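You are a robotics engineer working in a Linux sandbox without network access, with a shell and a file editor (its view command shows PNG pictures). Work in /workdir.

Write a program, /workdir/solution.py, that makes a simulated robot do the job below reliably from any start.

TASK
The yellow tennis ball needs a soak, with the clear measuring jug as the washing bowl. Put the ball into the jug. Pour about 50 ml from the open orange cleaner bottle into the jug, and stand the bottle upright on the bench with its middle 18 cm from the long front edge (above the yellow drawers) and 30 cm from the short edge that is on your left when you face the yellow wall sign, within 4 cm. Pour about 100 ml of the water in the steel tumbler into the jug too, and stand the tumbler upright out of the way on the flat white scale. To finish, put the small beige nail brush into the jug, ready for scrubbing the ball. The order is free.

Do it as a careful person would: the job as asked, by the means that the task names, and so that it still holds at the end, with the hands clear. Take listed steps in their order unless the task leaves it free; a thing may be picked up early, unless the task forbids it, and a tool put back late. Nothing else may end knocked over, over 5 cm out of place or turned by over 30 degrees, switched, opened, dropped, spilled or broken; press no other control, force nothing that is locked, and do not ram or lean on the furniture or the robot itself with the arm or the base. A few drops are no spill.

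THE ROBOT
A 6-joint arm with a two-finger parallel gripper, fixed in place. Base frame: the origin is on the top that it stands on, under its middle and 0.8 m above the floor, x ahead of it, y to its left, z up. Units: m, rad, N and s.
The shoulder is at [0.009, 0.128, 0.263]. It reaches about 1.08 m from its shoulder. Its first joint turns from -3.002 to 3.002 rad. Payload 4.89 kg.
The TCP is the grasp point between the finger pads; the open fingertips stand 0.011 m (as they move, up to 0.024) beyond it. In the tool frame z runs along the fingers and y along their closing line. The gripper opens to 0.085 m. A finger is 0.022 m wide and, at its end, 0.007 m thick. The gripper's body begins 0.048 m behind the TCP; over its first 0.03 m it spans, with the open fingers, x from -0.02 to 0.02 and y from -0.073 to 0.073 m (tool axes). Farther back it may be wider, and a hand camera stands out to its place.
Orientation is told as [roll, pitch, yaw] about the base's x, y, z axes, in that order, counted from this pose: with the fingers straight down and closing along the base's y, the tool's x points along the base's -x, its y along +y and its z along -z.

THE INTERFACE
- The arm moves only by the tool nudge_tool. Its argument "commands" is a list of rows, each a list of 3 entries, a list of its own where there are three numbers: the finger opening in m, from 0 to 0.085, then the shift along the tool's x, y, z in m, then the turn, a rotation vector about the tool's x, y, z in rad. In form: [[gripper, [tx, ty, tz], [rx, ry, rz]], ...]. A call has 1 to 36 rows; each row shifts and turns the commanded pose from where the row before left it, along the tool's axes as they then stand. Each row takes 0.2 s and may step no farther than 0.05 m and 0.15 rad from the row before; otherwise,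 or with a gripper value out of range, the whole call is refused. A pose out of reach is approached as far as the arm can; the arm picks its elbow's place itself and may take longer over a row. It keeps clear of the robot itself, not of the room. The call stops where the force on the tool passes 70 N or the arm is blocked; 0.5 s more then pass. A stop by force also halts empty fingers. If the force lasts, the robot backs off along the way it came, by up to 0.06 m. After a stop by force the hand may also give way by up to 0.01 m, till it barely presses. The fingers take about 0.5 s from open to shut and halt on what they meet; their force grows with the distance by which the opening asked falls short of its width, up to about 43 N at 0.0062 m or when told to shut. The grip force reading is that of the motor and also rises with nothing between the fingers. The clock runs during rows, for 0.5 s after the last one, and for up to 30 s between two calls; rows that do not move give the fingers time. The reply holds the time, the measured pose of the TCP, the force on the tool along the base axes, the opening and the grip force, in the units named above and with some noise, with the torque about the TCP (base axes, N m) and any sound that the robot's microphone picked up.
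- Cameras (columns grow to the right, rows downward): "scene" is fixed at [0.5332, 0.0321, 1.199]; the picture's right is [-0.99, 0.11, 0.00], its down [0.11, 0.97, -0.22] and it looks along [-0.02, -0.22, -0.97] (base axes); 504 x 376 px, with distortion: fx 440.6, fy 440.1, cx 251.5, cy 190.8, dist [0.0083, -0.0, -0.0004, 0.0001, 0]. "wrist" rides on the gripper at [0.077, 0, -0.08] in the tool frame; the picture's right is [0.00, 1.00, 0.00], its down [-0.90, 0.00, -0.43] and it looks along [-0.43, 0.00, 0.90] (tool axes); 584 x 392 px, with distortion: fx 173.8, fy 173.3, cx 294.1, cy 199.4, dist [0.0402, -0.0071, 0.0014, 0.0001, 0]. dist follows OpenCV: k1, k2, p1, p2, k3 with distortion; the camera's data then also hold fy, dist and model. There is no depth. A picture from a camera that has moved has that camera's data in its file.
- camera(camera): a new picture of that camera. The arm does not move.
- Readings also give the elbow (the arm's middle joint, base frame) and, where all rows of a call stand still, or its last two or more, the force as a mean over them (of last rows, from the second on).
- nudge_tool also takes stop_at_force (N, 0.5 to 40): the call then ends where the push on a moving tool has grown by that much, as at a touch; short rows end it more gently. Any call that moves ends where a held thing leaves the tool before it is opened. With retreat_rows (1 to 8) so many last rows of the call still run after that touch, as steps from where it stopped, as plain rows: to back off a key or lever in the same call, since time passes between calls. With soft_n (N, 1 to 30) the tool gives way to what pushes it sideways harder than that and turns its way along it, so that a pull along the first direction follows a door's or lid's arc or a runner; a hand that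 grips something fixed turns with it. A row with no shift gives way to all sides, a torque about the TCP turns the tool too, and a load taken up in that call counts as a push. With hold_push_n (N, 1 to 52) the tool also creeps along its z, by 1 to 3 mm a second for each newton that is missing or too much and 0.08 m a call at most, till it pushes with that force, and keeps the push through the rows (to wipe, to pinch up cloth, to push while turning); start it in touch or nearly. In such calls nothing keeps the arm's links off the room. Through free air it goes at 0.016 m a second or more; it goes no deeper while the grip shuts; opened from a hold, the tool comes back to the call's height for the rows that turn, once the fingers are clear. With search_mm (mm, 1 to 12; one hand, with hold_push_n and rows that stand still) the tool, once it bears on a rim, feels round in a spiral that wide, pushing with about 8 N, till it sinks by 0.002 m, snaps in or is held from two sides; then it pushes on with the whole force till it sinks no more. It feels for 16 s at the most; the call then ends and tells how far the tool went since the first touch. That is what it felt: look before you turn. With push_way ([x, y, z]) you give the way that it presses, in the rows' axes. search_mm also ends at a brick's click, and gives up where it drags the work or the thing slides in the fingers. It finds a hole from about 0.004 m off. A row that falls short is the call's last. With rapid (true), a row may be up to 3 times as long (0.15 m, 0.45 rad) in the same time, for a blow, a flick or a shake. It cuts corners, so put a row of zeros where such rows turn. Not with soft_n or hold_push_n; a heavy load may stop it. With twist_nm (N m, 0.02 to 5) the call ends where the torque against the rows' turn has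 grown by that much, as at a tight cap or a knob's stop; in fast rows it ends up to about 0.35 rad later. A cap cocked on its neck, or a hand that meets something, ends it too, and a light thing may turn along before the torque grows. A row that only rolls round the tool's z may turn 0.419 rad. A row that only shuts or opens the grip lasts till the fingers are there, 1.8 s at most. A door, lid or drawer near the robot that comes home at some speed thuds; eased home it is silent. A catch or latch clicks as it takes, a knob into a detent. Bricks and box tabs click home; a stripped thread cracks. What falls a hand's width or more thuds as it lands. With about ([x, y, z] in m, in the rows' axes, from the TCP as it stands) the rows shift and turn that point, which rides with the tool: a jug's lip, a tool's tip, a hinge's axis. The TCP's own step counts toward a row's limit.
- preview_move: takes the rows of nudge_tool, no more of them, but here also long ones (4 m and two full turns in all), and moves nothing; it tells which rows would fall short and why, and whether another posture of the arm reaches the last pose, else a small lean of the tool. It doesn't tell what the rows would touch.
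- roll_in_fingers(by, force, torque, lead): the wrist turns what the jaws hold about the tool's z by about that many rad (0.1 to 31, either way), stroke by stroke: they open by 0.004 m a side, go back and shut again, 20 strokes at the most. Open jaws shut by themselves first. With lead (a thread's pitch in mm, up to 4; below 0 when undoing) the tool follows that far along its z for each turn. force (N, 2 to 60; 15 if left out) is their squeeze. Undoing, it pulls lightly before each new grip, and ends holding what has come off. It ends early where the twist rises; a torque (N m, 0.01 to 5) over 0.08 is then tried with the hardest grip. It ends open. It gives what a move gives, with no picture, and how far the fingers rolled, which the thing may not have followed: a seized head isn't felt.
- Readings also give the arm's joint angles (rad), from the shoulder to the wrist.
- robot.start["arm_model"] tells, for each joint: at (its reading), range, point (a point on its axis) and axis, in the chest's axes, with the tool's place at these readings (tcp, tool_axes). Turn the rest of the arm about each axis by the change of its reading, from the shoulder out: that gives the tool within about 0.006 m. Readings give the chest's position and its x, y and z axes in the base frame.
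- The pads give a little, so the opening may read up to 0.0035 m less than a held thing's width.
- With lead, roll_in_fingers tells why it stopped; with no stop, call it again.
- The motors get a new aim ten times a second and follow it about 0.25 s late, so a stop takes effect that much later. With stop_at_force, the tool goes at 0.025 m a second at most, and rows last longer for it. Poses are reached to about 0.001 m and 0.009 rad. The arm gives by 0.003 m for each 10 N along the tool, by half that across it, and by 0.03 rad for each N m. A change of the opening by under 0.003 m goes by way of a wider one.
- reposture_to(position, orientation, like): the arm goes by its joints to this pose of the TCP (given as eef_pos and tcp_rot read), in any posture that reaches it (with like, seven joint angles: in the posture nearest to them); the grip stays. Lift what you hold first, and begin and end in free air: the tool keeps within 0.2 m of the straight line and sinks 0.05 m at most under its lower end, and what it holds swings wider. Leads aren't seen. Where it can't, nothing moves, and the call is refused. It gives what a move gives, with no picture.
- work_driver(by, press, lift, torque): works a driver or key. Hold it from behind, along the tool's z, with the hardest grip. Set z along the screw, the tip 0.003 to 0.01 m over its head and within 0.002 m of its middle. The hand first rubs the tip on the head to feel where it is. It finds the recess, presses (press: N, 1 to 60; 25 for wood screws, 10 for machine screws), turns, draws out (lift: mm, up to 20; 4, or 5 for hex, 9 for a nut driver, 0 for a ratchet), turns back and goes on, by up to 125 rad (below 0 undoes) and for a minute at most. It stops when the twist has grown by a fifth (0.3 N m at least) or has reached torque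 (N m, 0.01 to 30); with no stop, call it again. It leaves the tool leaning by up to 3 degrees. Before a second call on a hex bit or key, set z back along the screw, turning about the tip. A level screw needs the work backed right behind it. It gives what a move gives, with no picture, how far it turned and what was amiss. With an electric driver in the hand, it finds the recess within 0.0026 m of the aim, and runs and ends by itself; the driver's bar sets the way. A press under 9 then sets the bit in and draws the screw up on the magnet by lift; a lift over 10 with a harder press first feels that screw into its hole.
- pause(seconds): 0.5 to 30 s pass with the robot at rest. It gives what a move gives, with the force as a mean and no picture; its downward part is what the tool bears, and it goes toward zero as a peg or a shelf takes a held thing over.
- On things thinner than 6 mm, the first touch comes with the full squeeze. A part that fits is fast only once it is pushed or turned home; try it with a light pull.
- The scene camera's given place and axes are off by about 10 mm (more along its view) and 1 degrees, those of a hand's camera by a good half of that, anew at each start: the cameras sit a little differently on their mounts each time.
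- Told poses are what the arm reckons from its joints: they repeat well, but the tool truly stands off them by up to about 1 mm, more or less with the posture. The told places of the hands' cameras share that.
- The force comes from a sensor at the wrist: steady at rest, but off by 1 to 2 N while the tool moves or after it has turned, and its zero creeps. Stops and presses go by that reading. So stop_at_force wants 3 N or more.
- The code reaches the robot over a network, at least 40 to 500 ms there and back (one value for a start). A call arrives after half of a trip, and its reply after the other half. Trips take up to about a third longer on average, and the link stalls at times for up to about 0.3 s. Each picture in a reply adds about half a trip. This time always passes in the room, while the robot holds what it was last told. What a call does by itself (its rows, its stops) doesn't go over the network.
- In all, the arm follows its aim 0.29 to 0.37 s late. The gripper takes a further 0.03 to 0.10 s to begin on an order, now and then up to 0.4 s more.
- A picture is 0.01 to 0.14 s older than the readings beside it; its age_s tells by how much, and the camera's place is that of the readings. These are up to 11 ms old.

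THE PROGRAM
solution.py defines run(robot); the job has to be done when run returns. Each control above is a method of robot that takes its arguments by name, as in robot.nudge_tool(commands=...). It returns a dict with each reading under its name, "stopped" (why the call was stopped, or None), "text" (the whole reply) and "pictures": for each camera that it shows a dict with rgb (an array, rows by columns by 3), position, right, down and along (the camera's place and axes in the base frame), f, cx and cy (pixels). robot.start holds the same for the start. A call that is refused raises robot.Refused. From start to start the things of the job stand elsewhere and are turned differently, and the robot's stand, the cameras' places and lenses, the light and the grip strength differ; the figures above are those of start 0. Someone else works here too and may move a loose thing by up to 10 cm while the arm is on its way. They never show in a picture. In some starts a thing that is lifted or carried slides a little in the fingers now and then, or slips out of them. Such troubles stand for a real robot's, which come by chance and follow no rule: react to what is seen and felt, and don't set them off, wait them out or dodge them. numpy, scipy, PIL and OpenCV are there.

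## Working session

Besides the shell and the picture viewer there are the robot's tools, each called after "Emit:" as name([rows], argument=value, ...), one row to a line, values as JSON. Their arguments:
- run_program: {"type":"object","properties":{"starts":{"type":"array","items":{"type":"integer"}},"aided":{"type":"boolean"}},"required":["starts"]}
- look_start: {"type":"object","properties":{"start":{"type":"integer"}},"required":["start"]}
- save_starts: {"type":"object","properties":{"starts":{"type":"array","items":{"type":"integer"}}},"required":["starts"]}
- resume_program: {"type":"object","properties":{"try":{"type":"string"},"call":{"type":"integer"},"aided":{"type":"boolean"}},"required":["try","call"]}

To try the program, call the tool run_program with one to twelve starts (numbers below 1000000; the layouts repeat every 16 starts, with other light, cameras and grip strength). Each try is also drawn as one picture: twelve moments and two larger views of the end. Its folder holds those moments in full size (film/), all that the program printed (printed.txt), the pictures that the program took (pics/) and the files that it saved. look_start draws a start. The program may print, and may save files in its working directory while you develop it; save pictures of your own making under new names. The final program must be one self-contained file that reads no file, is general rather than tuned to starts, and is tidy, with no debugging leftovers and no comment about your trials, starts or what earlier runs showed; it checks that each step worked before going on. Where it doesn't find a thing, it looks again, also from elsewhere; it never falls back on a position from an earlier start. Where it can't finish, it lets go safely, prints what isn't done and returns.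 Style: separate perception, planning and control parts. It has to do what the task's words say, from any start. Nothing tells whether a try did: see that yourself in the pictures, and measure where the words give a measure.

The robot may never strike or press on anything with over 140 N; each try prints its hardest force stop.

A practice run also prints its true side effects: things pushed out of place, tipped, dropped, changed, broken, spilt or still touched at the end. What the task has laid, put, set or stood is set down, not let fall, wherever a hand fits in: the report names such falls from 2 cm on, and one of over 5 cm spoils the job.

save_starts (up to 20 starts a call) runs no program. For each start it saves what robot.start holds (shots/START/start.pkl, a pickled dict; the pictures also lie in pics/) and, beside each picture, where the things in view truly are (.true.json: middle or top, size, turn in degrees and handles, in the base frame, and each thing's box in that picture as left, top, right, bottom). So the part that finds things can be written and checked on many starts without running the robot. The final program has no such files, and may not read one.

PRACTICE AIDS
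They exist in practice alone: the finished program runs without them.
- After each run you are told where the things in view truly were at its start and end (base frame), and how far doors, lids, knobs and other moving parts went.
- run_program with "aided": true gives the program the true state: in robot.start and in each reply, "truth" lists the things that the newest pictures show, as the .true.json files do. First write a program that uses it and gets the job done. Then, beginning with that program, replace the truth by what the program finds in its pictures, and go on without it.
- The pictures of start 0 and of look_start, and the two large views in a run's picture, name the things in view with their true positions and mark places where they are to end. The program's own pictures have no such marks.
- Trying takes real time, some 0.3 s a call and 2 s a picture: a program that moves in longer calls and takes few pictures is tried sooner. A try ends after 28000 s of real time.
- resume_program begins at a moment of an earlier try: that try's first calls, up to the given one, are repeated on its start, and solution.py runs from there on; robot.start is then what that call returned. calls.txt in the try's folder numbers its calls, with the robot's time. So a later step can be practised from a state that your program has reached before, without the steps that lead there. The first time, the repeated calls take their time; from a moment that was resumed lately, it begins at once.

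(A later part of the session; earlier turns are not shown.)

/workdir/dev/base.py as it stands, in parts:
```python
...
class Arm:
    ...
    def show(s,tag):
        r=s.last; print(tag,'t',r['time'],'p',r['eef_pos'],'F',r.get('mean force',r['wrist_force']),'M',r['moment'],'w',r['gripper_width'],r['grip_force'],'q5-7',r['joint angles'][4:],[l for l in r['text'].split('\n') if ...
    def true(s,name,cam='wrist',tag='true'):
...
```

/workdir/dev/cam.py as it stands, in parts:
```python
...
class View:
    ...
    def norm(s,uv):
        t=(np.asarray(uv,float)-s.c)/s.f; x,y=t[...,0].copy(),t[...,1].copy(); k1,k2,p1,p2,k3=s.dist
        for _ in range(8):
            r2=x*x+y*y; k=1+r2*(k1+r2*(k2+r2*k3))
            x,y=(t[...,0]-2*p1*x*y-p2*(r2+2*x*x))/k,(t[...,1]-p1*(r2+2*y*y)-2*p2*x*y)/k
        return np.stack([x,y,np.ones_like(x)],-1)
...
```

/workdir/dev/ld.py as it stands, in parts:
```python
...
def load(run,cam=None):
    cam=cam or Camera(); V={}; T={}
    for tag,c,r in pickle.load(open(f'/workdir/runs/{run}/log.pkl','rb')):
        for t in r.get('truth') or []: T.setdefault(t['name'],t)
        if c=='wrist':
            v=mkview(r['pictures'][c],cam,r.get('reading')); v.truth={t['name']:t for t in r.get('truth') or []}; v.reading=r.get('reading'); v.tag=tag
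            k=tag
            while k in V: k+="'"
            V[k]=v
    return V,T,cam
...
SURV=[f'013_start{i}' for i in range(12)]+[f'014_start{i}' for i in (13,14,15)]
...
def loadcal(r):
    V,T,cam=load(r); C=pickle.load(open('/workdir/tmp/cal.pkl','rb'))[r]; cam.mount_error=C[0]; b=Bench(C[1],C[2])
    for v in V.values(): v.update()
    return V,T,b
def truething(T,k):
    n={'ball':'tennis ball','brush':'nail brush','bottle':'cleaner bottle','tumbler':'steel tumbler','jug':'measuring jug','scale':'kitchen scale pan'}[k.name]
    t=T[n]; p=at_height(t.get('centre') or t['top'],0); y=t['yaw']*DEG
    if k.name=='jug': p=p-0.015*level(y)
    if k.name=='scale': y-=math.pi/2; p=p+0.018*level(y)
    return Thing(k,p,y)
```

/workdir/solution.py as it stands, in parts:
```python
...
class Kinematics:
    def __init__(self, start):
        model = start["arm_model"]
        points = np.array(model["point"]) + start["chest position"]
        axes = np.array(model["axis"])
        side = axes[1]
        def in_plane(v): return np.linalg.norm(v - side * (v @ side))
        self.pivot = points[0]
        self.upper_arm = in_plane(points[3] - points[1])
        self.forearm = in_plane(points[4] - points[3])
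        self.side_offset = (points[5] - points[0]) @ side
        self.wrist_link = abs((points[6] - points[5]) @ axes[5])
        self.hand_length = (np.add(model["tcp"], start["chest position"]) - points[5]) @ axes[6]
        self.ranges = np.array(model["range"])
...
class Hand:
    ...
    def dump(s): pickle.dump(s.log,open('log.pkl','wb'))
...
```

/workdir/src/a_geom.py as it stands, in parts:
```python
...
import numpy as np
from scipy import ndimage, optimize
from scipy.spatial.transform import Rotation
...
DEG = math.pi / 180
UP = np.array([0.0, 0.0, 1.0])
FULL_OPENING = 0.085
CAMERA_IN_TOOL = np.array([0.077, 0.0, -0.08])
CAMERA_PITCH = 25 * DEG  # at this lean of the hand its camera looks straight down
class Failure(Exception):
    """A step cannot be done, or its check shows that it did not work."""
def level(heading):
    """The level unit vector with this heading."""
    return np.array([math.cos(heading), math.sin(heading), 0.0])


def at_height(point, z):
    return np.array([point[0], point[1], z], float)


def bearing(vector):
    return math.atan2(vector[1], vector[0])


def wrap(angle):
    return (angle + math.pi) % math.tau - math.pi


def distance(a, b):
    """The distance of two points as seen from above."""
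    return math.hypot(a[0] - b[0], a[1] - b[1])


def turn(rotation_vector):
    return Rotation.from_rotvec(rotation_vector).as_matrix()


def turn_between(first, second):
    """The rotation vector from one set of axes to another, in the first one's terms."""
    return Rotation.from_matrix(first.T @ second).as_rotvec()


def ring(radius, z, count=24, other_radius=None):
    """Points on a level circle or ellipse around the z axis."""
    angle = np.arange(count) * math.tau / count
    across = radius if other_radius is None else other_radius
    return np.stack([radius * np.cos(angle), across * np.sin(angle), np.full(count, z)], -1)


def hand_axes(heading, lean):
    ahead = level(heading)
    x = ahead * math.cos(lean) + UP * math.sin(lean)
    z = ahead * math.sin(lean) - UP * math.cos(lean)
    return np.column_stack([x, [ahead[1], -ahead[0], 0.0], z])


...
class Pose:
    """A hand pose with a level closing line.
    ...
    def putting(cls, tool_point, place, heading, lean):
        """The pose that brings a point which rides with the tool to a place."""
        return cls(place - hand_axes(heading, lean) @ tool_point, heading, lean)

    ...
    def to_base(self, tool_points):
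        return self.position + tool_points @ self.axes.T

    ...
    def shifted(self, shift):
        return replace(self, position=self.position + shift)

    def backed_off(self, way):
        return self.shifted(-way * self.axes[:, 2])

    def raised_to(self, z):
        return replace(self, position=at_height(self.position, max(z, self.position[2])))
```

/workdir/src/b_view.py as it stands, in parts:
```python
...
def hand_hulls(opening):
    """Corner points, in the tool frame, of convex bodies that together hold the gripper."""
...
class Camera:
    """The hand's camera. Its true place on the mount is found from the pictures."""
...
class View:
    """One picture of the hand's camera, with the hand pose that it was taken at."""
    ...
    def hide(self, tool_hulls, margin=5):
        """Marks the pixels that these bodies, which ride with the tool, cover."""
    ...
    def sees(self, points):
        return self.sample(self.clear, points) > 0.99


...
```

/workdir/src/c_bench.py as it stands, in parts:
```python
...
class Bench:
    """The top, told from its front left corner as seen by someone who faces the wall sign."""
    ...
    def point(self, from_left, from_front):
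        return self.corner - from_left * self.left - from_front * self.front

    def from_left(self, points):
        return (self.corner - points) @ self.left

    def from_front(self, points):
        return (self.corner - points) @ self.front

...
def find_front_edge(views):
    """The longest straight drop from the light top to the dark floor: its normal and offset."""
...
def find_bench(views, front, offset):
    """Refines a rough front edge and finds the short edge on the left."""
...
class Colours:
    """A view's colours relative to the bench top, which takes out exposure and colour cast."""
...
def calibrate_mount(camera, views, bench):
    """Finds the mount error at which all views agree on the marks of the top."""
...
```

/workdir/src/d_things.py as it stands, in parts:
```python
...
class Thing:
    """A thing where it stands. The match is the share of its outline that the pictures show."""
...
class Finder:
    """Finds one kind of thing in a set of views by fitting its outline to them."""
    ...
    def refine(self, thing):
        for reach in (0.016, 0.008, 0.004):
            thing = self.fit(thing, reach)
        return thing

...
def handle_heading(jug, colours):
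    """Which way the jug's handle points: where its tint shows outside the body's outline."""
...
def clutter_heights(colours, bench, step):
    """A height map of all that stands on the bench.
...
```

View /workdir/tmp/a.png

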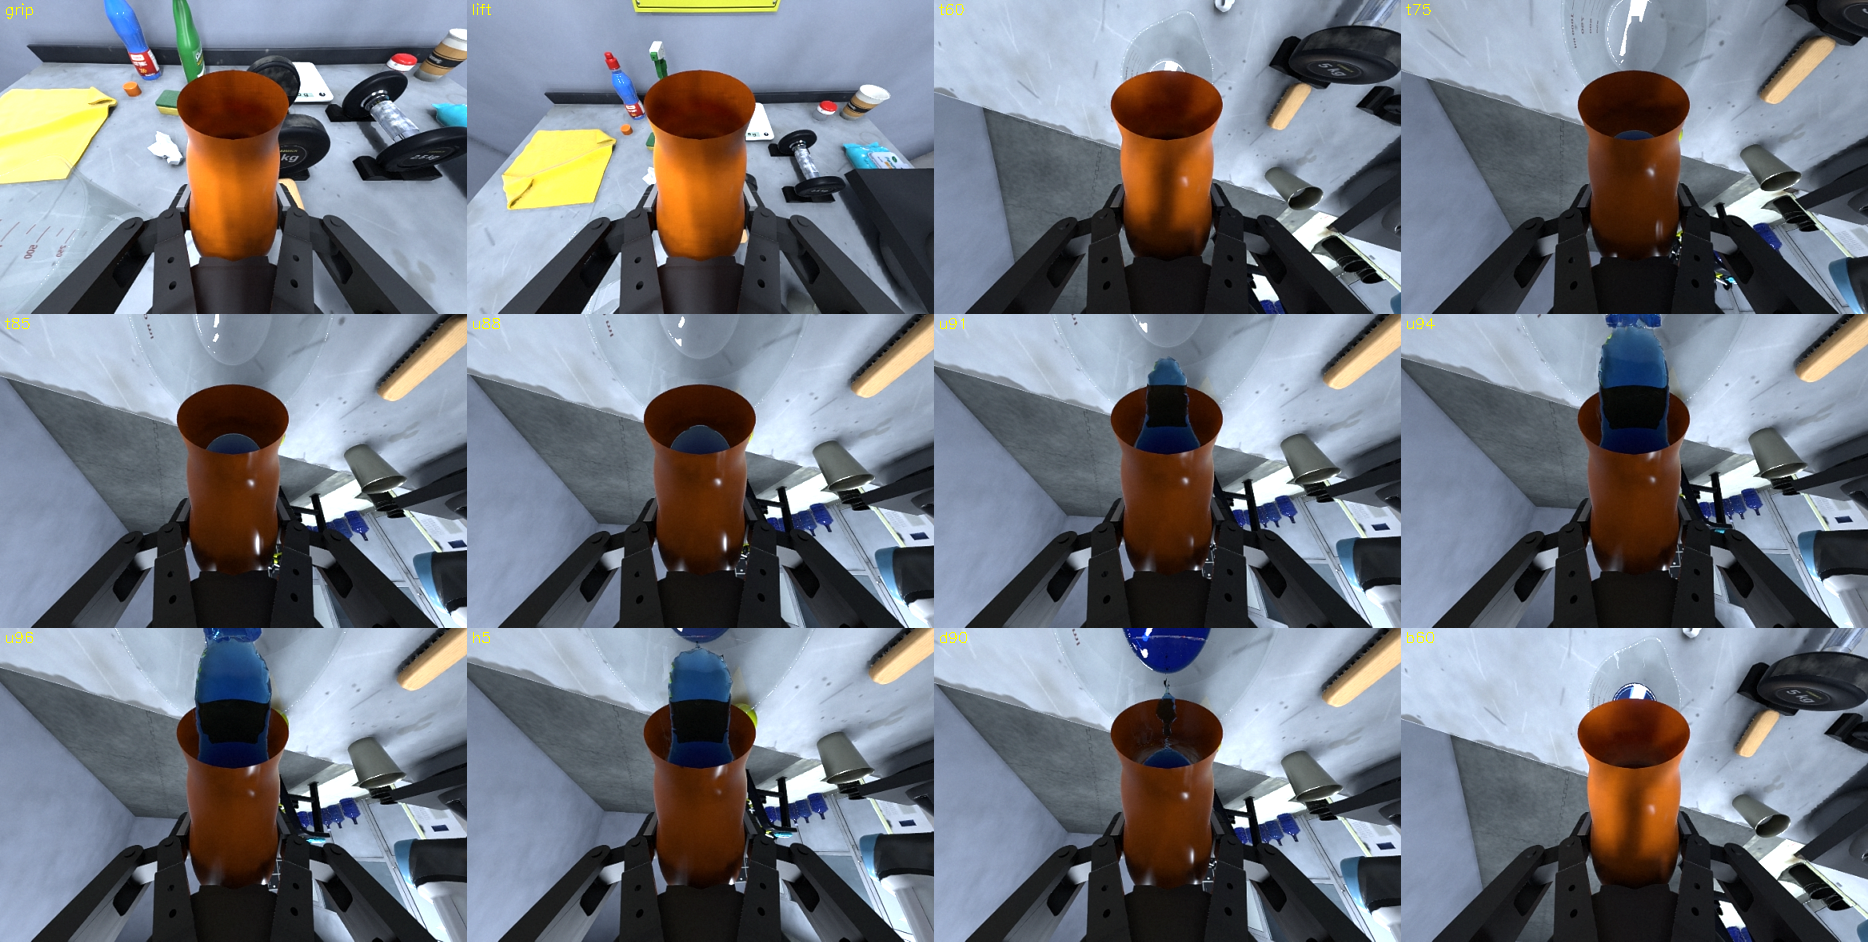

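```bash
cd /workdir; sed -i 's/^from scipy import ndimage, optimize$/from scipy import ndimage, optimize, spatial/' src/a_geom.py
cat > src/g_plan.py <<'EOF'


# ======================================================================================
# Planning
# ======================================================================================

MAP_STEP = 0.005
ROOMY = 0.04  # more clearance than this makes no pose better
ROBOT_PLATE = np.array([[x, y, z] for x in (-0.25, 0.13) for y in (-0.24, 0.14) for z in (0, 0.11)])
CAMERA_BODY = np.array([[x, y, z] for x in (0.03, 0.102) for y in (-0.03, 0.03)
                        for z in (-0.125, -0.078)])
APPROACH = (0.2, 0.14, 0.09, 0.045)  # the hand looks at a thing from these distances


class Kinematics:
    """Closed-form postures of the arm, with the elbow up."""

    def __init__(self, start):
        model = start["arm_model"]
        points = np.array(model["point"]) + start["chest position"]
        axes = np.array(model["axis"])
        self.pivot = points[0]
        self.upper_arm = np.linalg.norm(np.cross(points[3] - points[1], axes[1]))
        self.forearm = np.linalg.norm(np.cross(points[4] - points[3], axes[1]))
        self.side_offset = (points[5] - points[0]) @ axes[1]
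        self.wrist_link = abs((points[6] - points[5]) @ axes[5])
        self.hand_length = (np.add(model["tcp"], start["chest position"]) - points[5]) @ axes[6]
        self.ranges = np.array(model["range"])[[0, 1, 3, 4, 5, 6]] + [0.12, -0.12]
        self.ranges[2, 0] = 0.4  # keeps the elbow from stretching

    def solve(self, pose):
        """The six joint angles and points along the links, or None if out of reach."""
        axes = pose.axes
        along = axes[:, 2]
        wrist = pose.position - self.hand_length * along - self.pivot
        radius = math.hypot(wrist[0], wrist[1])
        if radius < self.side_offset + 0.05:
            return None
        base = bearing(wrist) - math.asin(self.side_offset / radius)
        out, side = level(base), level(base + math.pi / 2)
        bend = math.acos(side @ along)
        back = side * math.cos(bend) - along
        pitch = math.atan2(back @ out, back[2])
        link = out * math.cos(pitch) - UP * math.sin(pitch)
        knuckle = wrist - self.wrist_link * link
        r, z = knuckle @ out, knuckle[2]
        cosine = (r * r + z * z - self.upper_arm ** 2 - self.forearm ** 2) / (
            2 * self.upper_arm * self.forearm)
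        if abs(cosine) > 1 or r < 0.08:
            return None
        elbow = math.acos(cosine)
        shoulder = math.atan2(r, z) - math.atan2(self.forearm * math.sin(elbow),
                                                 self.upper_arm + self.forearm * cosine)
        roll = math.atan2(axes[:, 0] @ np.cross(link, along), -axes[:, 0] @ link)
        joints = np.array([base, shoulder, elbow, shoulder + elbow - pitch, bend, roll])
        if (joints < self.ranges[:, 0]).any() or (joints > self.ranges[:, 1]).any():
            return None
        chain = [self.upper_arm * (out * math.sin(shoulder) + UP * math.cos(shoulder)),
                 out * r + UP * z, knuckle, wrist, wrist + 0.09 * along]
        return joints, self.pivot + np.linspace(chain[:-1], chain[1:], 7).reshape(-1, 3)

    def unwound(self, pose):
        """The same pose with the heading that the last joint reaches without passing its stop."""
        wrist = pose.position - self.hand_length * pose.axes[:, 2] - self.pivot
        radius = max(math.hypot(wrist[0], wrist[1]), self.side_offset)
        base = bearing(wrist) - math.asin(self.side_offset / radius)
        return replace(pose, heading=base + (pose.heading - base) % math.tau)


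def surface_points(hulls, spacing=0.012):
    """A thinned-out cloud of the corners of convex bodies and of the lines between them."""
    points = []
    for hull in hulls:
        count = min(int(np.linalg.norm(np.ptp(hull, axis=0)) / spacing) + 2, 12)
        few = hull[::1 + len(hull) // 40]
        points += [hull, np.linspace(few[:, None], few[None, :], count).reshape(-1, 3)]
    points = np.vstack(points)
    return points[np.unique(np.round(points / spacing), axis=0, return_index=True)[1]]


class Solid:
    """A convex body that tells a lower bound of the distance to it."""

    def __init__(self, corners):
        self.faces = np.unique(spatial.ConvexHull(corners).equations.round(4), axis=0)
        self.centre = corners.mean(0)
        self.radius = np.linalg.norm(corners - self.centre, axis=1).max()

    def distances(self, points):
        ways = np.linalg.norm(points - self.centre, axis=1) - self.radius
        near = ways < 0.1
        ways[near] = (points[near] @ self.faces[:, :3].T + self.faces[:, 3]).max(1)
        return ways


def solids_of(thing):
    hulls = thing.hulls()
    if thing.kind is JUG:
        hulls.append(thing.to_base(np.vstack([JUG_HANDLE + [0.004, y, 0] for y in (-0.012, 0.012)]
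                                             + [[[-0.072, 0, JUG_HEIGHT]]])))
    return [Solid(hull) for hull in hulls]


class Room:
    """All that the arm has to keep clear of: walls, clutter and the things of the job."""

    def __init__(self, bench, heights, things):
        self.bench = bench
        self.things, self.solids = {}, {}
        self.plate = Solid(ROBOT_PLATE)
        cells = bench.cells(MAP_STEP).reshape(-1, 3) + 0.016 * UP
        known = self.plate.distances(cells) < 0.015
        for thing in things:
            self.note(thing)
            known |= self.solids[thing.kind.name][0].distances(cells) < 0.012
        heights = np.where(known.reshape(heights.shape), 0, heights)
        heights = ndimage.grey_closing(ndimage.grey_opening(heights, 3), 6)
        levels = np.arange(0, TALLEST_CLUTTER + 0.06, MAP_STEP)
        self.field = (ndimage.distance_transform_edt(levels >= 1.1 * heights[..., None])
                      - 0.5) * MAP_STEP

    def note(self, thing):
        self.things[thing.kind.name] = thing
        self.solids[thing.kind.name] = solids_of(thing)

    def forget(self, kind):
        self.solids.pop(kind.name, None)

    def distances(self, points, ignore=()):
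        """How far these points are from the nearest obstacle, the bench top aside."""
        along, across = self.bench.from_left(points), self.bench.from_front(points)
        index = np.array([along, across, points[:, 2]]) / MAP_STEP
        inside = np.clip(index, 0, np.array(self.field.shape)[:, None] - 1)
        ways = [np.hypot(ndimage.map_coordinates(self.field, inside, order=1),
                         np.linalg.norm(index - inside, axis=0) * MAP_STEP),
                along, BENCH_DEPTH - 0.02 - across, self.plate.distances(points)]
        ignored = [kind.name for kind in ignore]
        ways += [solid.distances(points) for name, solids in self.solids.items()
                 if name not in ignored for solid in solids]
        return np.min(ways, axis=0)


@dataclass(frozen=True)
class Grip:
    """How a kind of thing is taken."""
    height: float  # of the grasp point
    leans: tuple
    opening: float  # on the way in and out
    squeeze: float  # the opening that is asked while it is held
    widths: tuple  # the opening that is read while it is held
    short: float = 0.0  # how far the grasp point stays short of the thing's axis


GRIPS = {
    "bottle": Grip(0.148, (58 * DEG,), FULL_OPENING, 0.0, (0.052, 0.067), 0.007),
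    "tumbler": Grip(0.077, (35 * DEG,), FULL_OPENING, 0.0, (0.056, 0.074)),
    "ball": Grip(0.035, (0.0, 15 * DEG, 30 * DEG, 45 * DEG), FULL_OPENING, 0.05, (0.05, 0.067)),
    "brush": Grip(0.032, (0.0, 15 * DEG, 30 * DEG, 45 * DEG), 0.062, 0.0, (0.028, 0.042)),
}


@dataclass(frozen=True)
class Load:
    """A held thing: its foot and its axes in the tool frame."""
    kind: Kind
    foot: np.ndarray
    axes: np.ndarray

    @classmethod
    def taken(cls, thing, pose):
        """A thing as it lies between the shut fingers, which centre it and turn it their way."""
        foot = pose.to_tool(thing.foot) * [1, 0, 1]
        return cls(thing.kind, foot, pose.axes.T @ turn(pose.heading * UP))

    @property
    def upright_lean(self):
        """The lean of the hand at which the thing stands upright."""
        return math.atan2(self.axes[0, 2], -self.axes[2, 2])

    def to_tool(self, own_points):
        return self.foot + own_points @ self.axes.T

    def hulls(self):
        return [self.to_tool(hull) for hull in self.kind.hulls]

    def standing(self, place, heading):
        """The hand pose that stands the thing on a place."""
        return Pose.putting(self.foot, place, heading, self.upright_lean)


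def line(start, goal, pivot=np.zeros(3)):
    """Poses that take a point of the tool along a straight line while the hand turns evenly."""
    ends = [np.append(p.to_base(pivot), [p.heading, p.lean]) for p in (start, goal)]
    count = int((np.abs(ends[1] - ends[0]) / [0.02, 0.02, 0.02, 0.1, 0.05]).max()) + 2
    return [Pose.putting(pivot, row[:3], row[3], row[4]) for row in np.linspace(*ends, count)]


def swing(start, goal, pivot):
    """Poses that swing round the arm's first joint from one pose to another."""
    ends = [np.array([bearing(p.position - pivot), distance(p.position, pivot), p.position[2],
                      p.heading, p.lean]) for p in (start, goal)]
    count = int((np.abs(ends[1] - ends[0]) / [0.04, 0.025, 0.025, 0.12, 0.1]).max()) + 2
    return [Pose(at_height(pivot + radius * level(angle), z), heading, lean)
            for angle, radius, z, heading, lean in np.linspace(*ends, count)]


class Planner:
    """Chooses hand poses and routes that are in reach and keep clear of the room."""

    HEADINGS = np.arange(0, 360, 10) * DEG

    def __init__(self, kinematics, room):
        self.kinematics, self.room = kinematics, room

    @staticmethod
    def body(opening, load=None):
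        """Points of the hand and of what it holds, in the tool frame."""
        return surface_points(hand_hulls(opening) + [CAMERA_BODY] + (load.hulls() if load else []))

    def clearance(self, poses, body, ignore=(), enough=-1.0):
        """The least clearance over some poses; -1 where one is out of reach or under enough."""
        least = 1.0
        for pose in poses:
            posture = self.kinematics.solve(pose)
            if posture is None:
                return -1.0
            links = posture[1]
            least = min(least, (self.room.distances(links) - 0.06).min(), links[:, 2].min() - 0.06,
                        self.room.distances(pose.to_base(body), ignore).min())
            if least < enough:
                return -1.0
        return least

    def best(self, options, body, ignore, what):
        """The best of some (poses, cost) options: the roomiest, with its cost taken off."""
        winner, top = None, -1.0
        for poses, cost in sorted(options, key=lambda option: option[1]):
            if ROOMY - cost <= top:
                break
            room = self.clearance(poses, body, ignore, enough=max(top + cost, -0.004))
            if room > -1 and min(room, ROOMY) - cost > top:
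                winner, top = poses, min(room, ROOMY) - cost
        if winner is None:
            raise Failure(f"there is no room to {what}")
        return winner

    def effort(self, pose, now):
        """A small cost for turning the hand far and for ending near the last joint's stop."""
        pose = self.kinematics.unwound(pose)
        from_stop = abs(wrap(pose.heading - bearing(pose.position - self.kinematics.pivot) + 0.2))
        return 0.001 * abs(pose.heading - now.heading) + 0.01 * max(0.5 - from_stop, 0)

    def route(self, start, goal, body):
        """Paths that lead up, across and down, at the lowest height that is roomy."""
        goal = self.kinematics.unwound(goal)
        lowest = max(start.position[2], goal.position[2])
        found, top = None, 0.005
        for z in np.arange(lowest, max(lowest, 0.5) + 0.01, 0.03):
            first, last = start.raised_to(z), goal.raised_to(z)
            for across in (swing(first, last, self.kinematics.pivot),
                           *(swing(first, middle, self.kinematics.pivot)
                             + swing(middle, last, self.kinematics.pivot)[1:]
                             for middle in self.turning_poses(first, last))):
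                room = self.clearance(across, body, enough=top)
                if room > top and self.unbroken(across):
                    found, top = [line(start, first), across, line(last, goal)], room
                    if top >= ROOMY:
                        return found
        if found is None:
            raise Failure("there is no free way for the hand")
        return found

    def turning_poses(self, first, last):
        """Poses at an easy distance from the arm's base, where the hand can turn any way."""
        pivot = self.kinematics.pivot
        for pose in (first, last):
            spot = at_height(pivot + 0.48 * level(bearing(pose.position - pivot)), pose.position[2])
            for share in (0.5, 0.0, 1.0):
                yield Pose(spot, first.heading + share * (last.heading - first.heading),
                           first.lean + share * (last.lean - first.lean))

    def unbroken(self, path):
        rolls = [self.kinematics.solve(pose)[0][-1] for pose in path]
        return np.abs(np.diff(rolls)).max() < 1

    def look(self, spot, targets, view, now):
        """The pose that puts the camera at a spot and shows it most of the target points."""
        options = []
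        for heading in self.HEADINGS[::2]:
            for lean in np.array([0, 12, 25, 38]) * DEG:
                pose = Pose.putting(CAMERA_IN_TOOL, spot, heading, lean)
                seen = view.sees(view.hand_position + pose.to_tool(targets) @ view.hand_axes.T)
                options.append(([pose], 0.05 * (1 - seen.mean()) + self.effort(pose, now)))
        return self.best(options, self.body(FULL_OPENING), (), "look from there")[0]

    @staticmethod
    def grasp_at(thing, heading, lean):
        """The grasp of a thing from about this heading."""
        grip = GRIPS[thing.kind.name]
        if thing.kind.turns:
            heading += wrap(2 * (thing.yaw - heading)) / 2
        return Pose(thing.foot + grip.height * UP - grip.short * level(heading), heading, lean)

    def grasp(self, thing, now):
        grip = GRIPS[thing.kind.name]
        headings = (thing.yaw, thing.yaw + math.pi) if thing.kind.turns else self.HEADINGS
        options = []
        for heading in headings:
            for lean in grip.leans:
                pose = self.kinematics.unwound(self.grasp_at(thing, heading, lean))
                poses = [pose.backed_off(way) for way in (0, 0.02) + APPROACH]
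                poses += [pose.shifted(rise * UP) for rise in (0.05, 0.1, 0.17)]
                options.append((poses, self.effort(pose, now) + 0.008 * (lean - grip.leans[0])))
        return self.best(options, self.body(grip.opening), [thing.kind],
                         f"take the {thing.kind.name}")[0]

    def set_down(self, load, place, now, ignore=()):
        """The pose that stands a load on a place, with room to come down and to back off."""
        options = []
        for heading in self.HEADINGS:
            pose = self.kinematics.unwound(load.standing(place, heading))
            poses = [pose.backed_off(way) for way in (0, 0.07, 0.14)]
            poses += [pose.shifted(rise * UP) for rise in (0.08, 0.17)]
            options.append((poses, self.effort(pose, now)))
        return self.best(options, self.body(FULL_OPENING), ignore,
                         f"stand the {load.kind.name}")[0]

    def release(self, load, jug, now):
        """The pose that holds a load as deep in the jug as the hand's knuckles let it."""
        middle = np.vstack(load.hulls()).mean(0) * [1, 0, 0]
        place = at_height(jug.foot, JUG_HEIGHT - 0.012)
        options = []
        for heading in self.HEADINGS:
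            pose = self.kinematics.unwound(Pose.putting(middle, place, heading, 0.0))
            options.append(([pose, pose.shifted(0.12 * UP)], self.effort(pose, now)))
        return self.best(options, self.body(FULL_OPENING), [JUG], "reach into the jug")[0]


class Pour:
    """The hand poses that tilt a held vessel about its lip, just above the jug."""

    GAP = 0.02

    def __init__(self, load, lip, jug, heading):
        self.load, self.jug, self.heading = load, jug, heading
        self.lip = load.to_tool(lip)
        self.points = surface_points(load.hulls() + hand_hulls(0.065))

    def pose(self, tilt):
        spot = at_height(self.jug.foot - 0.012 * level(self.heading), 0)
        pose = Pose.putting(self.lip, spot, self.heading, self.load.upright_lean - tilt)
        points = pose.to_base(self.points)
        beyond_rim = np.linalg.norm((points - self.jug.foot)[:, :2], axis=1) - JUG_RIM - 0.04
        needed = JUG_HEIGHT + self.GAP - np.clip(beyond_rim, 0, 0.02) - points[:, 2]
        return pose.shifted(needed.max() * UP)

    def path(self, first, last):
        count = int(abs(last - first) / (2 * DEG)) + 2
        return [self.pose(tilt) for tilt in np.linspace(first, last, count)]

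    @classmethod
    def plan(cls, planner, load, lip, jug, steepest, now):
        pour = cls(load, lip, jug, 0.0)
        options = []
        for pour.heading in planner.HEADINGS:
            poses = [pour.pose(tilt) for tilt in np.linspace(0, steepest, 7)]
            options.append((poses, planner.effort(poses[0], now)))
        poses = planner.best(options, planner.body(0.065, load), [JUG], "pour")
        pour.heading = planner.kinematics.unwound(poses[0]).heading
        return pour
EOF
cat > src/h_ctrl.py <<'EOF'


# ======================================================================================
# Control
# ======================================================================================

ROW_TIME = 0.2
MAX_ROWS = 36


class Slipped(Failure):
    """What the hand held has left it."""


class Blocked(Failure):
    """The hand did not get where it was sent."""


@dataclass(frozen=True)
class Pace:
    speed: float
    turn_speed: float


FREE, CARRY, GENTLE, CREEP = Pace(0.2, 0.6), Pace(0.12, 0.4), Pace(0.06, 0.2), Pace(0.012, 0.1)


class Hand:
    """Moves the arm along paths, works the fingers and takes pictures."""

    def __init__(self, robot, kinematics):
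        self.robot, self.kinematics = robot, kinematics
        self.camera = Camera()
        self.opening = FULL_OPENING
        self.load = None
        self._take(robot.start)
        self.pose = self._measured_pose()

    def _take(self, reply):
        self.reading = reply
        self.position = np.array(reply["eef_pos"], float)
        self.axes = Rotation.from_euler("xyz", reply["tcp_rot"]).as_matrix() * [-1, 1, -1]
        self.width = reply["gripper_width"]

    def _measured_pose(self):
        heading = bearing(self.axes[:, 1]) + math.pi / 2
        lean = math.atan2(self.axes[:, 2] @ level(heading), -self.axes[2, 2])
        return self.kinematics.unwound(Pose(self.position, heading, lean))

    def _send(self, poses, **options):
        """One call through these poses; tells why it was stopped, if it was."""
        rows, position, axes = [], self.position, self.axes
        for pose in poses:
            rows.append([float(self.opening), ((pose.position - position) @ axes).tolist(),
                         turn_between(axes, pose.axes).tolist()])
            position, axes = pose.position, pose.axes
        try:
            self._take(self.robot.nudge_tool(commands=rows, **options))
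        except self.robot.Refused as refusal:
            raise Blocked(f"a move was refused: {refusal}") from refusal
        stopped = self.reading["stopped"]
        short = (np.linalg.norm(self.position - position) > 0.008
                 or np.linalg.norm(turn_between(self.axes, axes)) > 0.05)
        self.pose = self._measured_pose() if stopped or short else poses[-1]
        self._check_load(stopped)
        return stopped or ("the arm fell short" if short else None)

    def _check_load(self, stopped):
        if self.load and ("left the tool" in (stopped or "")
                          or self.width < GRIPS[self.load.kind.name].widths[0]):
            name, self.load = self.load.kind.name, None
            raise Slipped(f"the {name} slipped out of the fingers")

    @staticmethod
    def _timed(path, pace):
        """Lists of one pose for each row, call by call, that ease in and out along a path."""
        table = np.array([np.append(pose.position, [pose.heading, pose.lean]) for pose in path])
        steps = np.diff(table, axis=0)
        times = np.append(0, np.cumsum(1e-6 + np.maximum(
            np.linalg.norm(steps[:, :3], axis=1) / pace.speed,
            np.linalg.norm(steps[:, 3:], axis=1) / pace.turn_speed)))
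        calls = math.ceil(times[-1] / ROW_TIME / (MAX_ROWS - 4))
        count = math.ceil(times[-1] / ROW_TIME / calls) + 2
        speeds = np.minimum(np.minimum(np.arange(count), np.arange(count)[::-1]) + 1, 3)
        shares = np.append(np.cumsum(speeds) / speeds.sum(), 1.0)
        for call in range(calls):
            moments = (call + shares) * times[-1] / calls
            rows = np.column_stack([np.interp(moments, times, column) for column in table.T])
            yield [Pose(row[:3], row[3], row[4]) for row in rows]

    def follow(self, path, pace, touch=None):
        """Goes along a path. With a touch force it may end early, and tells whether it did."""
        if len(path) == 2 and np.allclose(path[0].to_base(UP), path[1].to_base(UP), atol=1e-4) \
                and abs(path[0].heading - path[1].heading) < 1e-4:
            return False
        options = {"stop_at_force": touch} if touch else {}
        for poses in self._timed(path, pace):
            stopped = self._send(poses, **options)
            if stopped and touch and "as was asked" in stopped:
                return True
            if stopped:
                raise Blocked(stopped)
        return False

    def move(self, goal, pace, touch=None, pivot=np.zeros(3)):
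        goal = replace(goal, heading=self.pose.heading + wrap(goal.heading - self.pose.heading))
        return self.follow(line(self.pose, goal, pivot), pace, touch)

    def set_opening(self, opening, steps=1):
        """Shuts or opens the fingers; in several steps it goes more softly."""
        for self.opening in np.linspace(self.width, opening, steps + 1)[1:].clip(0, FULL_OPENING):
            self._send([self.pose] * (4 if steps == 1 else 1))

    def wait(self, seconds):
        self._take(self.robot.pause(seconds=seconds))
        self._check_load(self.reading["stopped"])

    def view_of(self, picture):
        return View(picture, self.camera, self.position, self.axes, self.width)

    def look(self):
        return self.view_of(self.robot.camera(camera="wrist")["pictures"]["wrist"])
EOF
cat > src/k_job.py <<'EOF'


# ======================================================================================
# The job
# ======================================================================================

CLEANER_DOSE, WATER_DOSE = 50, 100
BOTTLE_FROM_LEFT, BOTTLE_FROM_FRONT = 0.30, 0.18
LEAST_MATCH = 0.22
KINDS = (BOTTLE, JUG, TUMBLER, SCALE, BALL, BRUSH)


class Job:
    def __init__(self, robot):
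        self.kinematics = Kinematics(robot.start)
        self.hand = Hand(robot, self.kinematics)
        self.first_view = self.hand.view_of(robot.start["pictures"]["wrist"])
        self.bench = self.room = self.planner = None
        self.poured = {}

    # ---- looking ---------------------------------------------------------------------

    def travel(self, goal):
        hand = self.hand
        body = self.planner.body(hand.width, hand.load)
        for path in self.planner.route(hand.pose, goal, body):
            hand.follow(path, CARRY if hand.load else FREE)

    def look_from(self, spots, targets):
        """Views of the target points from those of the camera spots that are in reach."""
        views = []
        for spot in spots:
            try:
                self.travel(self.planner.look(spot, targets, self.first_view, self.hand.pose))
            except (Blocked, Slipped):
                raise
            except Failure:
                continue
            views.append(self.hand.look())
        return views

    def survey(self):
        """Finds the bench, the camera's mount, the things and the clutter."""
        hand = self.hand
        wrist = -self.kinematics.hand_length * UP
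        hand.move(Pose.putting(wrist, at_height(hand.pose.to_base(wrist), 0.68),
                               hand.pose.heading, CAMERA_PITCH), FREE, pivot=wrist)
        views = [self.first_view, hand.look()]
        front, offset = find_front_edge(views)
        left = np.cross(front, UP)
        rough = Bench(offset * front + (BENCH_LENGTH - 0.1) * left, front)
        unknown = np.full(rough.cells(MAP_STEP).shape[:2], TALLEST_CLUTTER)
        self.planner = Planner(self.kinematics, Room(rough, unknown / 1.1, []))
        pivot = self.kinematics.pivot
        spots = [at_height(pivot + ahead * left + (offset - inward - pivot @ front) * front, z)
                 for ahead, inward, z in SURVEY_SPOTS]
        cells = rough.cells(0.05).reshape(-1, 3)
        reach = np.linalg.norm((cells - pivot)[:, :2], axis=1)
        views += self.look_from(spots, cells[(reach > 0.15) & (reach < 1.25)])
        self.bench = find_bench(views, front, offset)
        calibrate_mount(hand.camera, views, self.bench)
        self.bench = find_bench(views, self.bench.front, self.bench.corner @ self.bench.front)
        colours = [Colours(view, self.bench) for view in views]
        things = [self.search(kind, colours) for kind in KINDS]
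        self.room = Room(self.bench, clutter_heights(colours, self.bench, MAP_STEP), things)
        self.planner = Planner(self.kinematics, self.room)

    def search(self, kind, colours):
        thing = Finder(kind, colours).search(self.bench.cells(0.01))
        if kind is JUG:
            thing = replace(thing, yaw=handle_heading(thing, colours))
        return thing

    def locate(self, kind):
        """Looks all round the place where a thing was last seen, and finds it anew."""
        last = self.room.things[kind.name].foot
        targets = last + np.vstack([ring(0.15, z, 8) for z in (0, 0.1)])
        spots = [last + 0.45 * UP + 0.15 * level(angle) for angle in np.arange(4) * math.pi / 2]
        thing = self.search(kind, [Colours(v, self.bench) for v in self.look_from(spots, targets)])
        if thing.match < LEAST_MATCH:
            raise Failure(f"the {kind.name} is not to be seen")
        self.room.note(thing)
        return thing

    def recheck(self, kind):
        """The thing as a new picture shows it, or None if it is not where it was."""
        thing = self.room.things[kind.name]
        view = self.hand.look()
        if self.hand.load:
            view.hide(self.hand.load.hulls(), 10)
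        seen = Finder(kind, [Colours(view, self.bench)]).refine(thing)
        note("recheck", kind.name, (seen.foot - thing.foot)[:2] * 1000, (seen.yaw - thing.yaw) / DEG, seen.match)
        if seen.match < LEAST_MATCH or distance(seen.foot, thing.foot) > 0.008:
            return None
        return replace(thing, foot=(thing.foot + seen.foot) / 2)

    # ---- taking and putting ------------------------------------------------------------

    def pick(self, kind):
        hand, grip = self.hand, GRIPS[kind.name]
        for _ in range(4):
            grasp = self.planner.grasp(self.room.things[kind.name], hand.pose)
            note("grasp", kind.name, grasp.heading / DEG, grasp.lean / DEG)
            hand.opening = grip.opening
            self.travel(grasp.backed_off(APPROACH[0]))
            for way in APPROACH[1:] + (0.0,):
                thing = self.recheck(kind)
                if thing is None:
                    break
                self.room.note(thing)
                grasp = self.planner.grasp_at(thing, grasp.heading, grasp.lean)
                if hand.move(grasp.backed_off(way), GENTLE, touch=7 if way < 0.08 else None):
                    break
            else:
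                hand.look()
                hand.set_opening(grip.squeeze)
                note("width", hand.width, hand.reading["grip_force"])
                if grip.widths[0] < hand.width < grip.widths[1]:
                    hand.load = Load.taken(thing, grasp)
                    self.room.forget(kind)
                    hand.look()
                    hand.move(grasp.shifted(0.02 * UP), CREEP)
                    hand.look()
                    hand.move(grasp.shifted(0.17 * UP), GENTLE)
                    hand.look()
                    return
                hand.set_opening(grip.opening)
            hand.move(grasp.backed_off(APPROACH[0]), GENTLE)
            self.locate(kind)
        raise Failure(f"the {kind.name} could not be taken")

    def stand(self, place, ignore=()):
        hand, load = self.hand, self.hand.load
        pose = self.planner.set_down(load, place, hand.pose, ignore)
        note("stand", pose.heading / DEG)
        self.travel(pose.shifted(0.17 * UP))
        hand.look()
        hand.move(pose.shifted(0.015 * UP), GENTLE)
        touched = hand.move(pose.shifted(-0.012 * UP), Pace(0.008, 0.1), touch=3.5)
        note("touch", touched, (hand.position - pose.position) * 1000)
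        hand.load = None
        hand.set_opening(FULL_OPENING)
        hand.move(hand.pose.backed_off(0.14), GENTLE)
        self.room.note(Thing(load.kind, place, pose.heading))
        self.recheck(load.kind)

    def put_in_jug(self, kind):
        hand = self.hand
        self.pick(kind)
        pose = self.planner.release(hand.load, self.room.things["jug"], hand.pose)
        self.travel(pose.shifted(0.12 * UP))
        self.recheck(JUG)
        hand.move(pose.shifted(0.05 * UP), GENTLE)
        self.recheck(JUG)
        touched = hand.move(pose, GENTLE, touch=4)
        note("in jug", touched)
        hand.load = None
        hand.set_opening(0.072 if kind is BALL else 0.048, 3)
        hand.move(pose.shifted(0.12 * UP), GENTLE)
        hand.set_opening(FULL_OPENING)
        hand.look()

    def dose(self, lip, tilts):
        hand = self.hand
        pour = Pour.plan(self.planner, hand.load, lip, self.room.things["jug"], max(tilts) * DEG + 0.1, hand.pose)
        note("pour", pour.heading / DEG, [round(pour.pose(t * DEG).to_base(pour.lip)[2], 3) for t in tilts])
        self.travel(pour.pose(0))
        now = 0
        for tilt in tilts:
            if tilt == now:
                hand.wait(1)
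            hand.follow(pour.path(now * DEG, tilt * DEG), GENTLE)
            now = tilt
            mark(f"{hand.load.kind.name}{tilt}")
            self.recheck(JUG)

    def run(self):
        self.survey()
        for thing in self.room.things.values():
            note("found", thing.kind.name, thing.foot[:2] * 1000, thing.yaw / DEG, thing.match)
        self.pick(BOTTLE)
        self.dose(np.array([BOTTLE_MOUTH, 0, BOTTLE_HEIGHT]),
                  [60, 70, 78, 82, 85, 87, 88, 89, 89.5, 90, 90.5, 91, 92, 93, 95, 95, 95, 95, 91, 90, 89, 88, 85, 82, 70, 0])
        self.stand(self.bench.point(BOTTLE_FROM_LEFT, BOTTLE_FROM_FRONT))
        self.pick(TUMBLER)
        self.dose(np.array([TUMBLER_RIM, 0, TUMBLER_HEIGHT]), [20, 30, 40, 55, 62, 69, 69, 69, 40, 30, 0])
        self.stand(at_height(self.room.things["scale"].foot, SCALE_SIZE[2]), [SCALE])
        self.put_in_jug(BALL)
        self.put_in_jug(BRUSH)


SURVEY_SPOTS = ((0.25, 0.48, 0.5), (0.52, 0.5, 0.55), (0.78, 0.42, 0.48), (0.85, 0.17, 0.45),
                (0.75, -0.1, 0.48), (0.55, 0.18, 0.55), (0.5, -0.14, 0.5), (0.25, -0.1, 0.5),
                (0.27, 0.18, 0.47))


def run(robot):
    Job(robot).run()
EOF
cat > dev/wrap.py <<'EOF'


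import pickle as _pk, traceback as _tb
_LOG=[]; _NOTES=[]; _TAG=['']; _LAST=[None]
def _fmt(a):
    if isinstance(a,(float,np.floating)): return '%.3g'%a if abs(a)<100 else '%.0f'%a
    if isinstance(a,np.ndarray): return np.array2string(a,precision=1,suppress_small=True)
    return str(a)
def note(*a): _NOTES.append('%5.1f #%d '%(_LAST[0]['time'] if _LAST[0] else 0,len(_LOG)-1)+' '.join(map(_fmt,a)))
def mark(t): _TAG[0]=t
class _Spy:
    def __init__(s,r):
        s.r=r; s.start=r.start; s.Refused=r.Refused; s.keep(r.start)
        if 'wrist' in r.start.get('pictures',{}): _LOG.append(('start','wrist',{'pictures':{'wrist':r.start['pictures']['wrist']},'truth':r.start.get('truth'),'reading':_LAST[0]}))
    def keep(s,x):
        _LAST[0]={k:v for k,v in x.items() if k not in('pictures','truth','text')}
        if x.get('stopped') and 'as was asked' not in x['stopped']: note('STOPPED',x['stopped'][:90])
        for l in x.get('text','').split('\n'):
            if l.startswith('heard'): note(l)
        return x
    def nudge_tool(s,**k): return s.keep(s.r.nudge_tool(**k))
    def pause(s,**k): return s.keep(s.r.pause(**k))
    def camera(s,camera):
        r=s.r.camera(camera=camera); _LOG.append((_TAG[0] or 'n%d'%len(_LOG),camera,dict(r,reading=_LAST[0]))); _TAG[0]=''; return r
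_JOB=[]
_init=Job.__init__
def _spyinit(s,robot): _init(s,robot); _JOB.append(s)
Job.__init__=_spyinit
_run=run
def run(robot):
    try: _run(_Spy(robot))
    except Exception: note(_tb.format_exc()); print(_tb.format_exc()[-400:])
    finally:
        _pk.dump(_LOG,open('log.pkl','wb')); open('notes.txt','w').write('\n'.join(_NOTES)+'\n')
        j=_JOB[0]
        if j.bench: _pk.dump((j.hand.camera.mount_error,j.bench.corner,j.bench.front),open('cal.pkl','wb'))
EOF
cat > build.sh <<'EOF'
#!/bin/sh
cd /workdir; cat src/[a-y]_*.py "$@" > solution.py; python3 -c "import ast;ast.parse(open('solution.py').read())"
EOF
chmod +x build.sh; ./build.sh dev/wrap.py
cat > tmp/t.py <<'EOF'
exec(open('/workdir/dev/ld.py').read())
def note(*a): pass
for r in SURV:
    V,T,b=loadcal(r); C=[Colours(v,b) for v in V.values()]; t0=time.time()
    th=[truething(T,k) for k in KINDS]; room=Room(b,clutter_heights(C,b,MAP_STEP),th)
    kin=Kinematics(pickle.load(open('/workdir/shots/0/start.pkl','rb'))); P=Planner(kin,room); now=Pose(np.array([.3,0,.45]),math.pi,0.4); s=r[-2:]
    def go(goal,body):
        global now
        ps=P.route(now,goal,body); now=ps[-1][-1]; return ps[1][0].position[2]
    try:
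      for k,lip,st in ((BOTTLE,[BOTTLE_MOUTH,0,BOTTLE_HEIGHT],100),(TUMBLER,[TUMBLER_RIM,0,TUMBLER_HEIGHT],80),(BALL,0,0),(BRUSH,0,0)):
        t=room.things[k.name]; g=P.grasp(t,now); body=P.body(GRIPS[k.name].opening); c=P.clearance([g],body,[k]); go(g.backed_off(.2),body)
        s+=' |%s %3.0f %2.0f c%2.0f'%(k.name[:2],g.heading/DEG,g.lean/DEG,min(c*1000,99)); L=Load.taken(t,g); room.forget(k); now=g.shifted(.17*UP); body=P.body(.06,L)
        if st:
            p=Pour.plan(P,L,np.array(lip),room.things['jug'],st*DEG,now); z=go(p.pose(0),body); pl=b.point(.3,.18) if k is BOTTLE else at_height(room.things['scale'].foot,.018)
            d=P.set_down(L,pl,now,[SCALE]); z2=go(d.shifted(.17*UP),body); s+=' p%3.0f %.2f s%3.0f c%2.0f %.2f'%(p.heading/DEG,z,d.heading/DEG,min(99,1000*P.clearance([d],P.body(.085),[SCALE])),z2); now=d.backed_off(.14); room.note(Thing(k,pl,d.heading))
        else:
            d=P.release(L,room.things['jug'],now); z=go(d.shifted(.12*UP),body); s+=' r%3.0f %.2f'%(d.heading/DEG,z)
    except Failure as e: s+=' FAIL %s'%e
    print(s,'%.0fs'%(time.time()-t0))
EOF
python3 tmp/t.py
```

```text
t0 |bo 270 58 c33 p270 0.35 s 60 c46 0.35 |tu  70 35 c41 p 70 0.28 s-30 c45 0.39 |ba  20 30 c33 r 20 0.25 |br 285 45 c38 r280 0.25 2s
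t1 |bo 102 58 c25 p100 0.35 s340 c21 0.35 |tu 330 35 c44 p330 0.28 s300 c40 0.30 |ba 230  0 c41 r230 0.25 |br 259  0 c45 r260 0.25 2s
t2 FAIL there is no free way for the hand 1s
t3 FAIL there is no room to take the bottle 1s
t4 FAIL there is no room to take the bottle 1s
t5 |bo 298 58 c41 p300 0.35 s 60 c46 0.35 |tu  60 35 c47 p 60 0.28 s-30 c43 0.30 |ba 270 45 c40 r270 0.25 |br 227 30 c51 r230 0.25 2s
t6 |bo  31 58 c 7 p 50 0.35 s 60 c44 0.35 |tu 230 35 c40 p230 0.28 s190 c33 0.30 |ba 190  0 c42 r190 0.25 |br 207  0 c52 r210 0.25 2s
t7 FAIL there is no room to take the bottle 1s
t8 |bo 286 58 c33 p290 0.35 s280 c40 0.35 |tu 280 35 c48 p280 0.28 s260 c46 0.27 |ba 260  0 c51 r260 0.25 FAIL there is no room to take the brush 1s
t9 |bo  90 58 c40 p 90 0.35 s 60 c48 0.35 |tu 110 35 c47 p110 0.28 s210 c43 0.27 |ba 230  0 c44 r230 0.25 |br 217  0 c51 r220 0.25 2s
10 |bo 270 58 c33 p270 0.35 s280 c46 0.35 |tu 280 35 c48 p280 0.28 s-20 c34 0.36 |ba 120  0 c41 r120 0.25 |br 274 45 c27 r270 0.25 2s
11 |bo 284 58 c44 p280 0.35 s 60 c41 0.35 |tu  80 35 c48 p 80 0.28 s-30 c40 0.27 |ba  30  0 c46 r 30 0.25 |br 174  0 c40 r170 0.25 1s
13 |bo 270 58 c20 p270 0.35 s 60 c49 0.35 |tu 240 35 c 8 p240 0.28 s240 c46 0.27 |ba 240  0 c41 r240 0.25 |br 227  0 c52 r230 0.25 2s
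14 |bo 270 58 c33 p270 0.35 s280 c45 0.35 |tu 280 35 c48 p280 0.28 s250 c43 0.30 |ba   0  0 c22 r 20 0.25 |br  45  0 c44 r 40 0.25 2s
15 |bo 235 58 c17 p230 0.35 s280 c40 0.35 |tu 280 35 c48 p280 0.28 s260 c41 0.30 |ba 260  0 c46 r260 0.25 FAIL there is no room to take the brush 1s
```

```bash
cd /workdir; cp tmp/t.py dev/t_plan.py; cat > tmp/t.py <<'EOF'
exec(open('/workdir/dev/ld.py').read())
np.set_printoptions(precision=2,suppress=True,linewidth=200)
kin=Kinematics(pickle.load(open('/workdir/shots/0/start.pkl','rb'))); kin.ranges=kin.ranges+[-5,5]
for r in ('013_start8','014_start15'):
    V,T,b=loadcal(r); C=[Colours(v,b) for v in V.values()]
    th=[truething(T,k) for k in KINDS]; room=Room(b,clutter_heights(C,b,MAP_STEP),th); P=Planner(kin,room); room.forget(BOTTLE); room.forget(TUMBLER)
    t=room.things['brush']; print(t.foot,t.yaw/DEG)
    for h in (t.yaw,t.yaw+math.pi):
        for l in (30,45,55):
            g=P.grasp_at(t,h,l*DEG); s=kin.solve(g)
            print(round(h/DEG),l,s and s[0],[round(P.clearance([p],P.body(.062),[BRUSH]),3) for p in (g,g.backed_off(.1),g.backed_off(.2),g.shifted(.05*UP),g.shifted(.17*UP))])
EOF
python3 tmp/t.py
```

```text
[0.26 0.05 0.  ] -88.0
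-88 30 [ 0.17  0.53  2.86  3.31  2.09 -1.41] [np.float64(0.041), np.float64(0.057), np.float64(0.087), np.float64(0.049), np.float64(0.089)]
-88 45 [ 0.38  0.57  2.74  2.98  2.3  -1.1 ] [np.float64(0.046), np.float64(0.052), np.float64(0.091), np.float64(0.041), np.float64(0.087)]
-88 55 [ 0.47  0.61  2.65  2.72  2.41 -0.89] [np.float64(0.045), np.float64(0.052), np.float64(0.105), np.float64(0.054), np.float64(0.086)]
92 30 None [-1.0, np.float64(0.042), np.float64(0.093), -1.0, -1.0]
92 45 [-1.15  0.35  2.86  2.46  1.3   0.28] [np.float64(0.022), np.float64(0.026), np.float64(0.054), np.float64(0.043), np.float64(0.074)]
92 55 [-1.19  0.48  2.77  2.32  1.29  0.2 ] [np.float64(-0.017), np.float64(-0.015), np.float64(0.015), np.float64(0.023), np.float64(0.063)]
[ 0.24 -0.02  0.  ] -114.0
-114 30 [-0.21  0.52  2.88  3.28  2.08 -1.33] [np.float64(0.044), np.float64(0.073), np.float64(0.1), np.float64(0.044), np.float64(0.081)]
-114 45 [-0.    0.54  2.75  2.91  2.27 -1.01] [np.float64(0.044), np.float64(0.088), np.float64(0.103), np.float64(0.043), np.float64(0.08)]
-114 55 [ 0.09  0.58  2.66  2.64  2.37 -0.8 ] [np.float64(0.043), np.float64(0.094), np.float64(0.109), np.float64(0.056), np.float64(0.079)]
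66 30 None [-1.0, -1.0, np.float64(0.041), -1.0, -1.0]
66 45 [-1.69  0.37  2.93  2.54  1.36  0.21] [np.float64(-0.035), np.float64(0.0), np.float64(0.001), np.float64(-0.008), np.float64(0.042)]
66 55 [-1.73  0.5   2.84  2.4   1.36  0.15] [np.float64(-0.049), np.float64(-0.001), np.float64(0.0), np.float64(-0.029), np.float64(0.045)]
```

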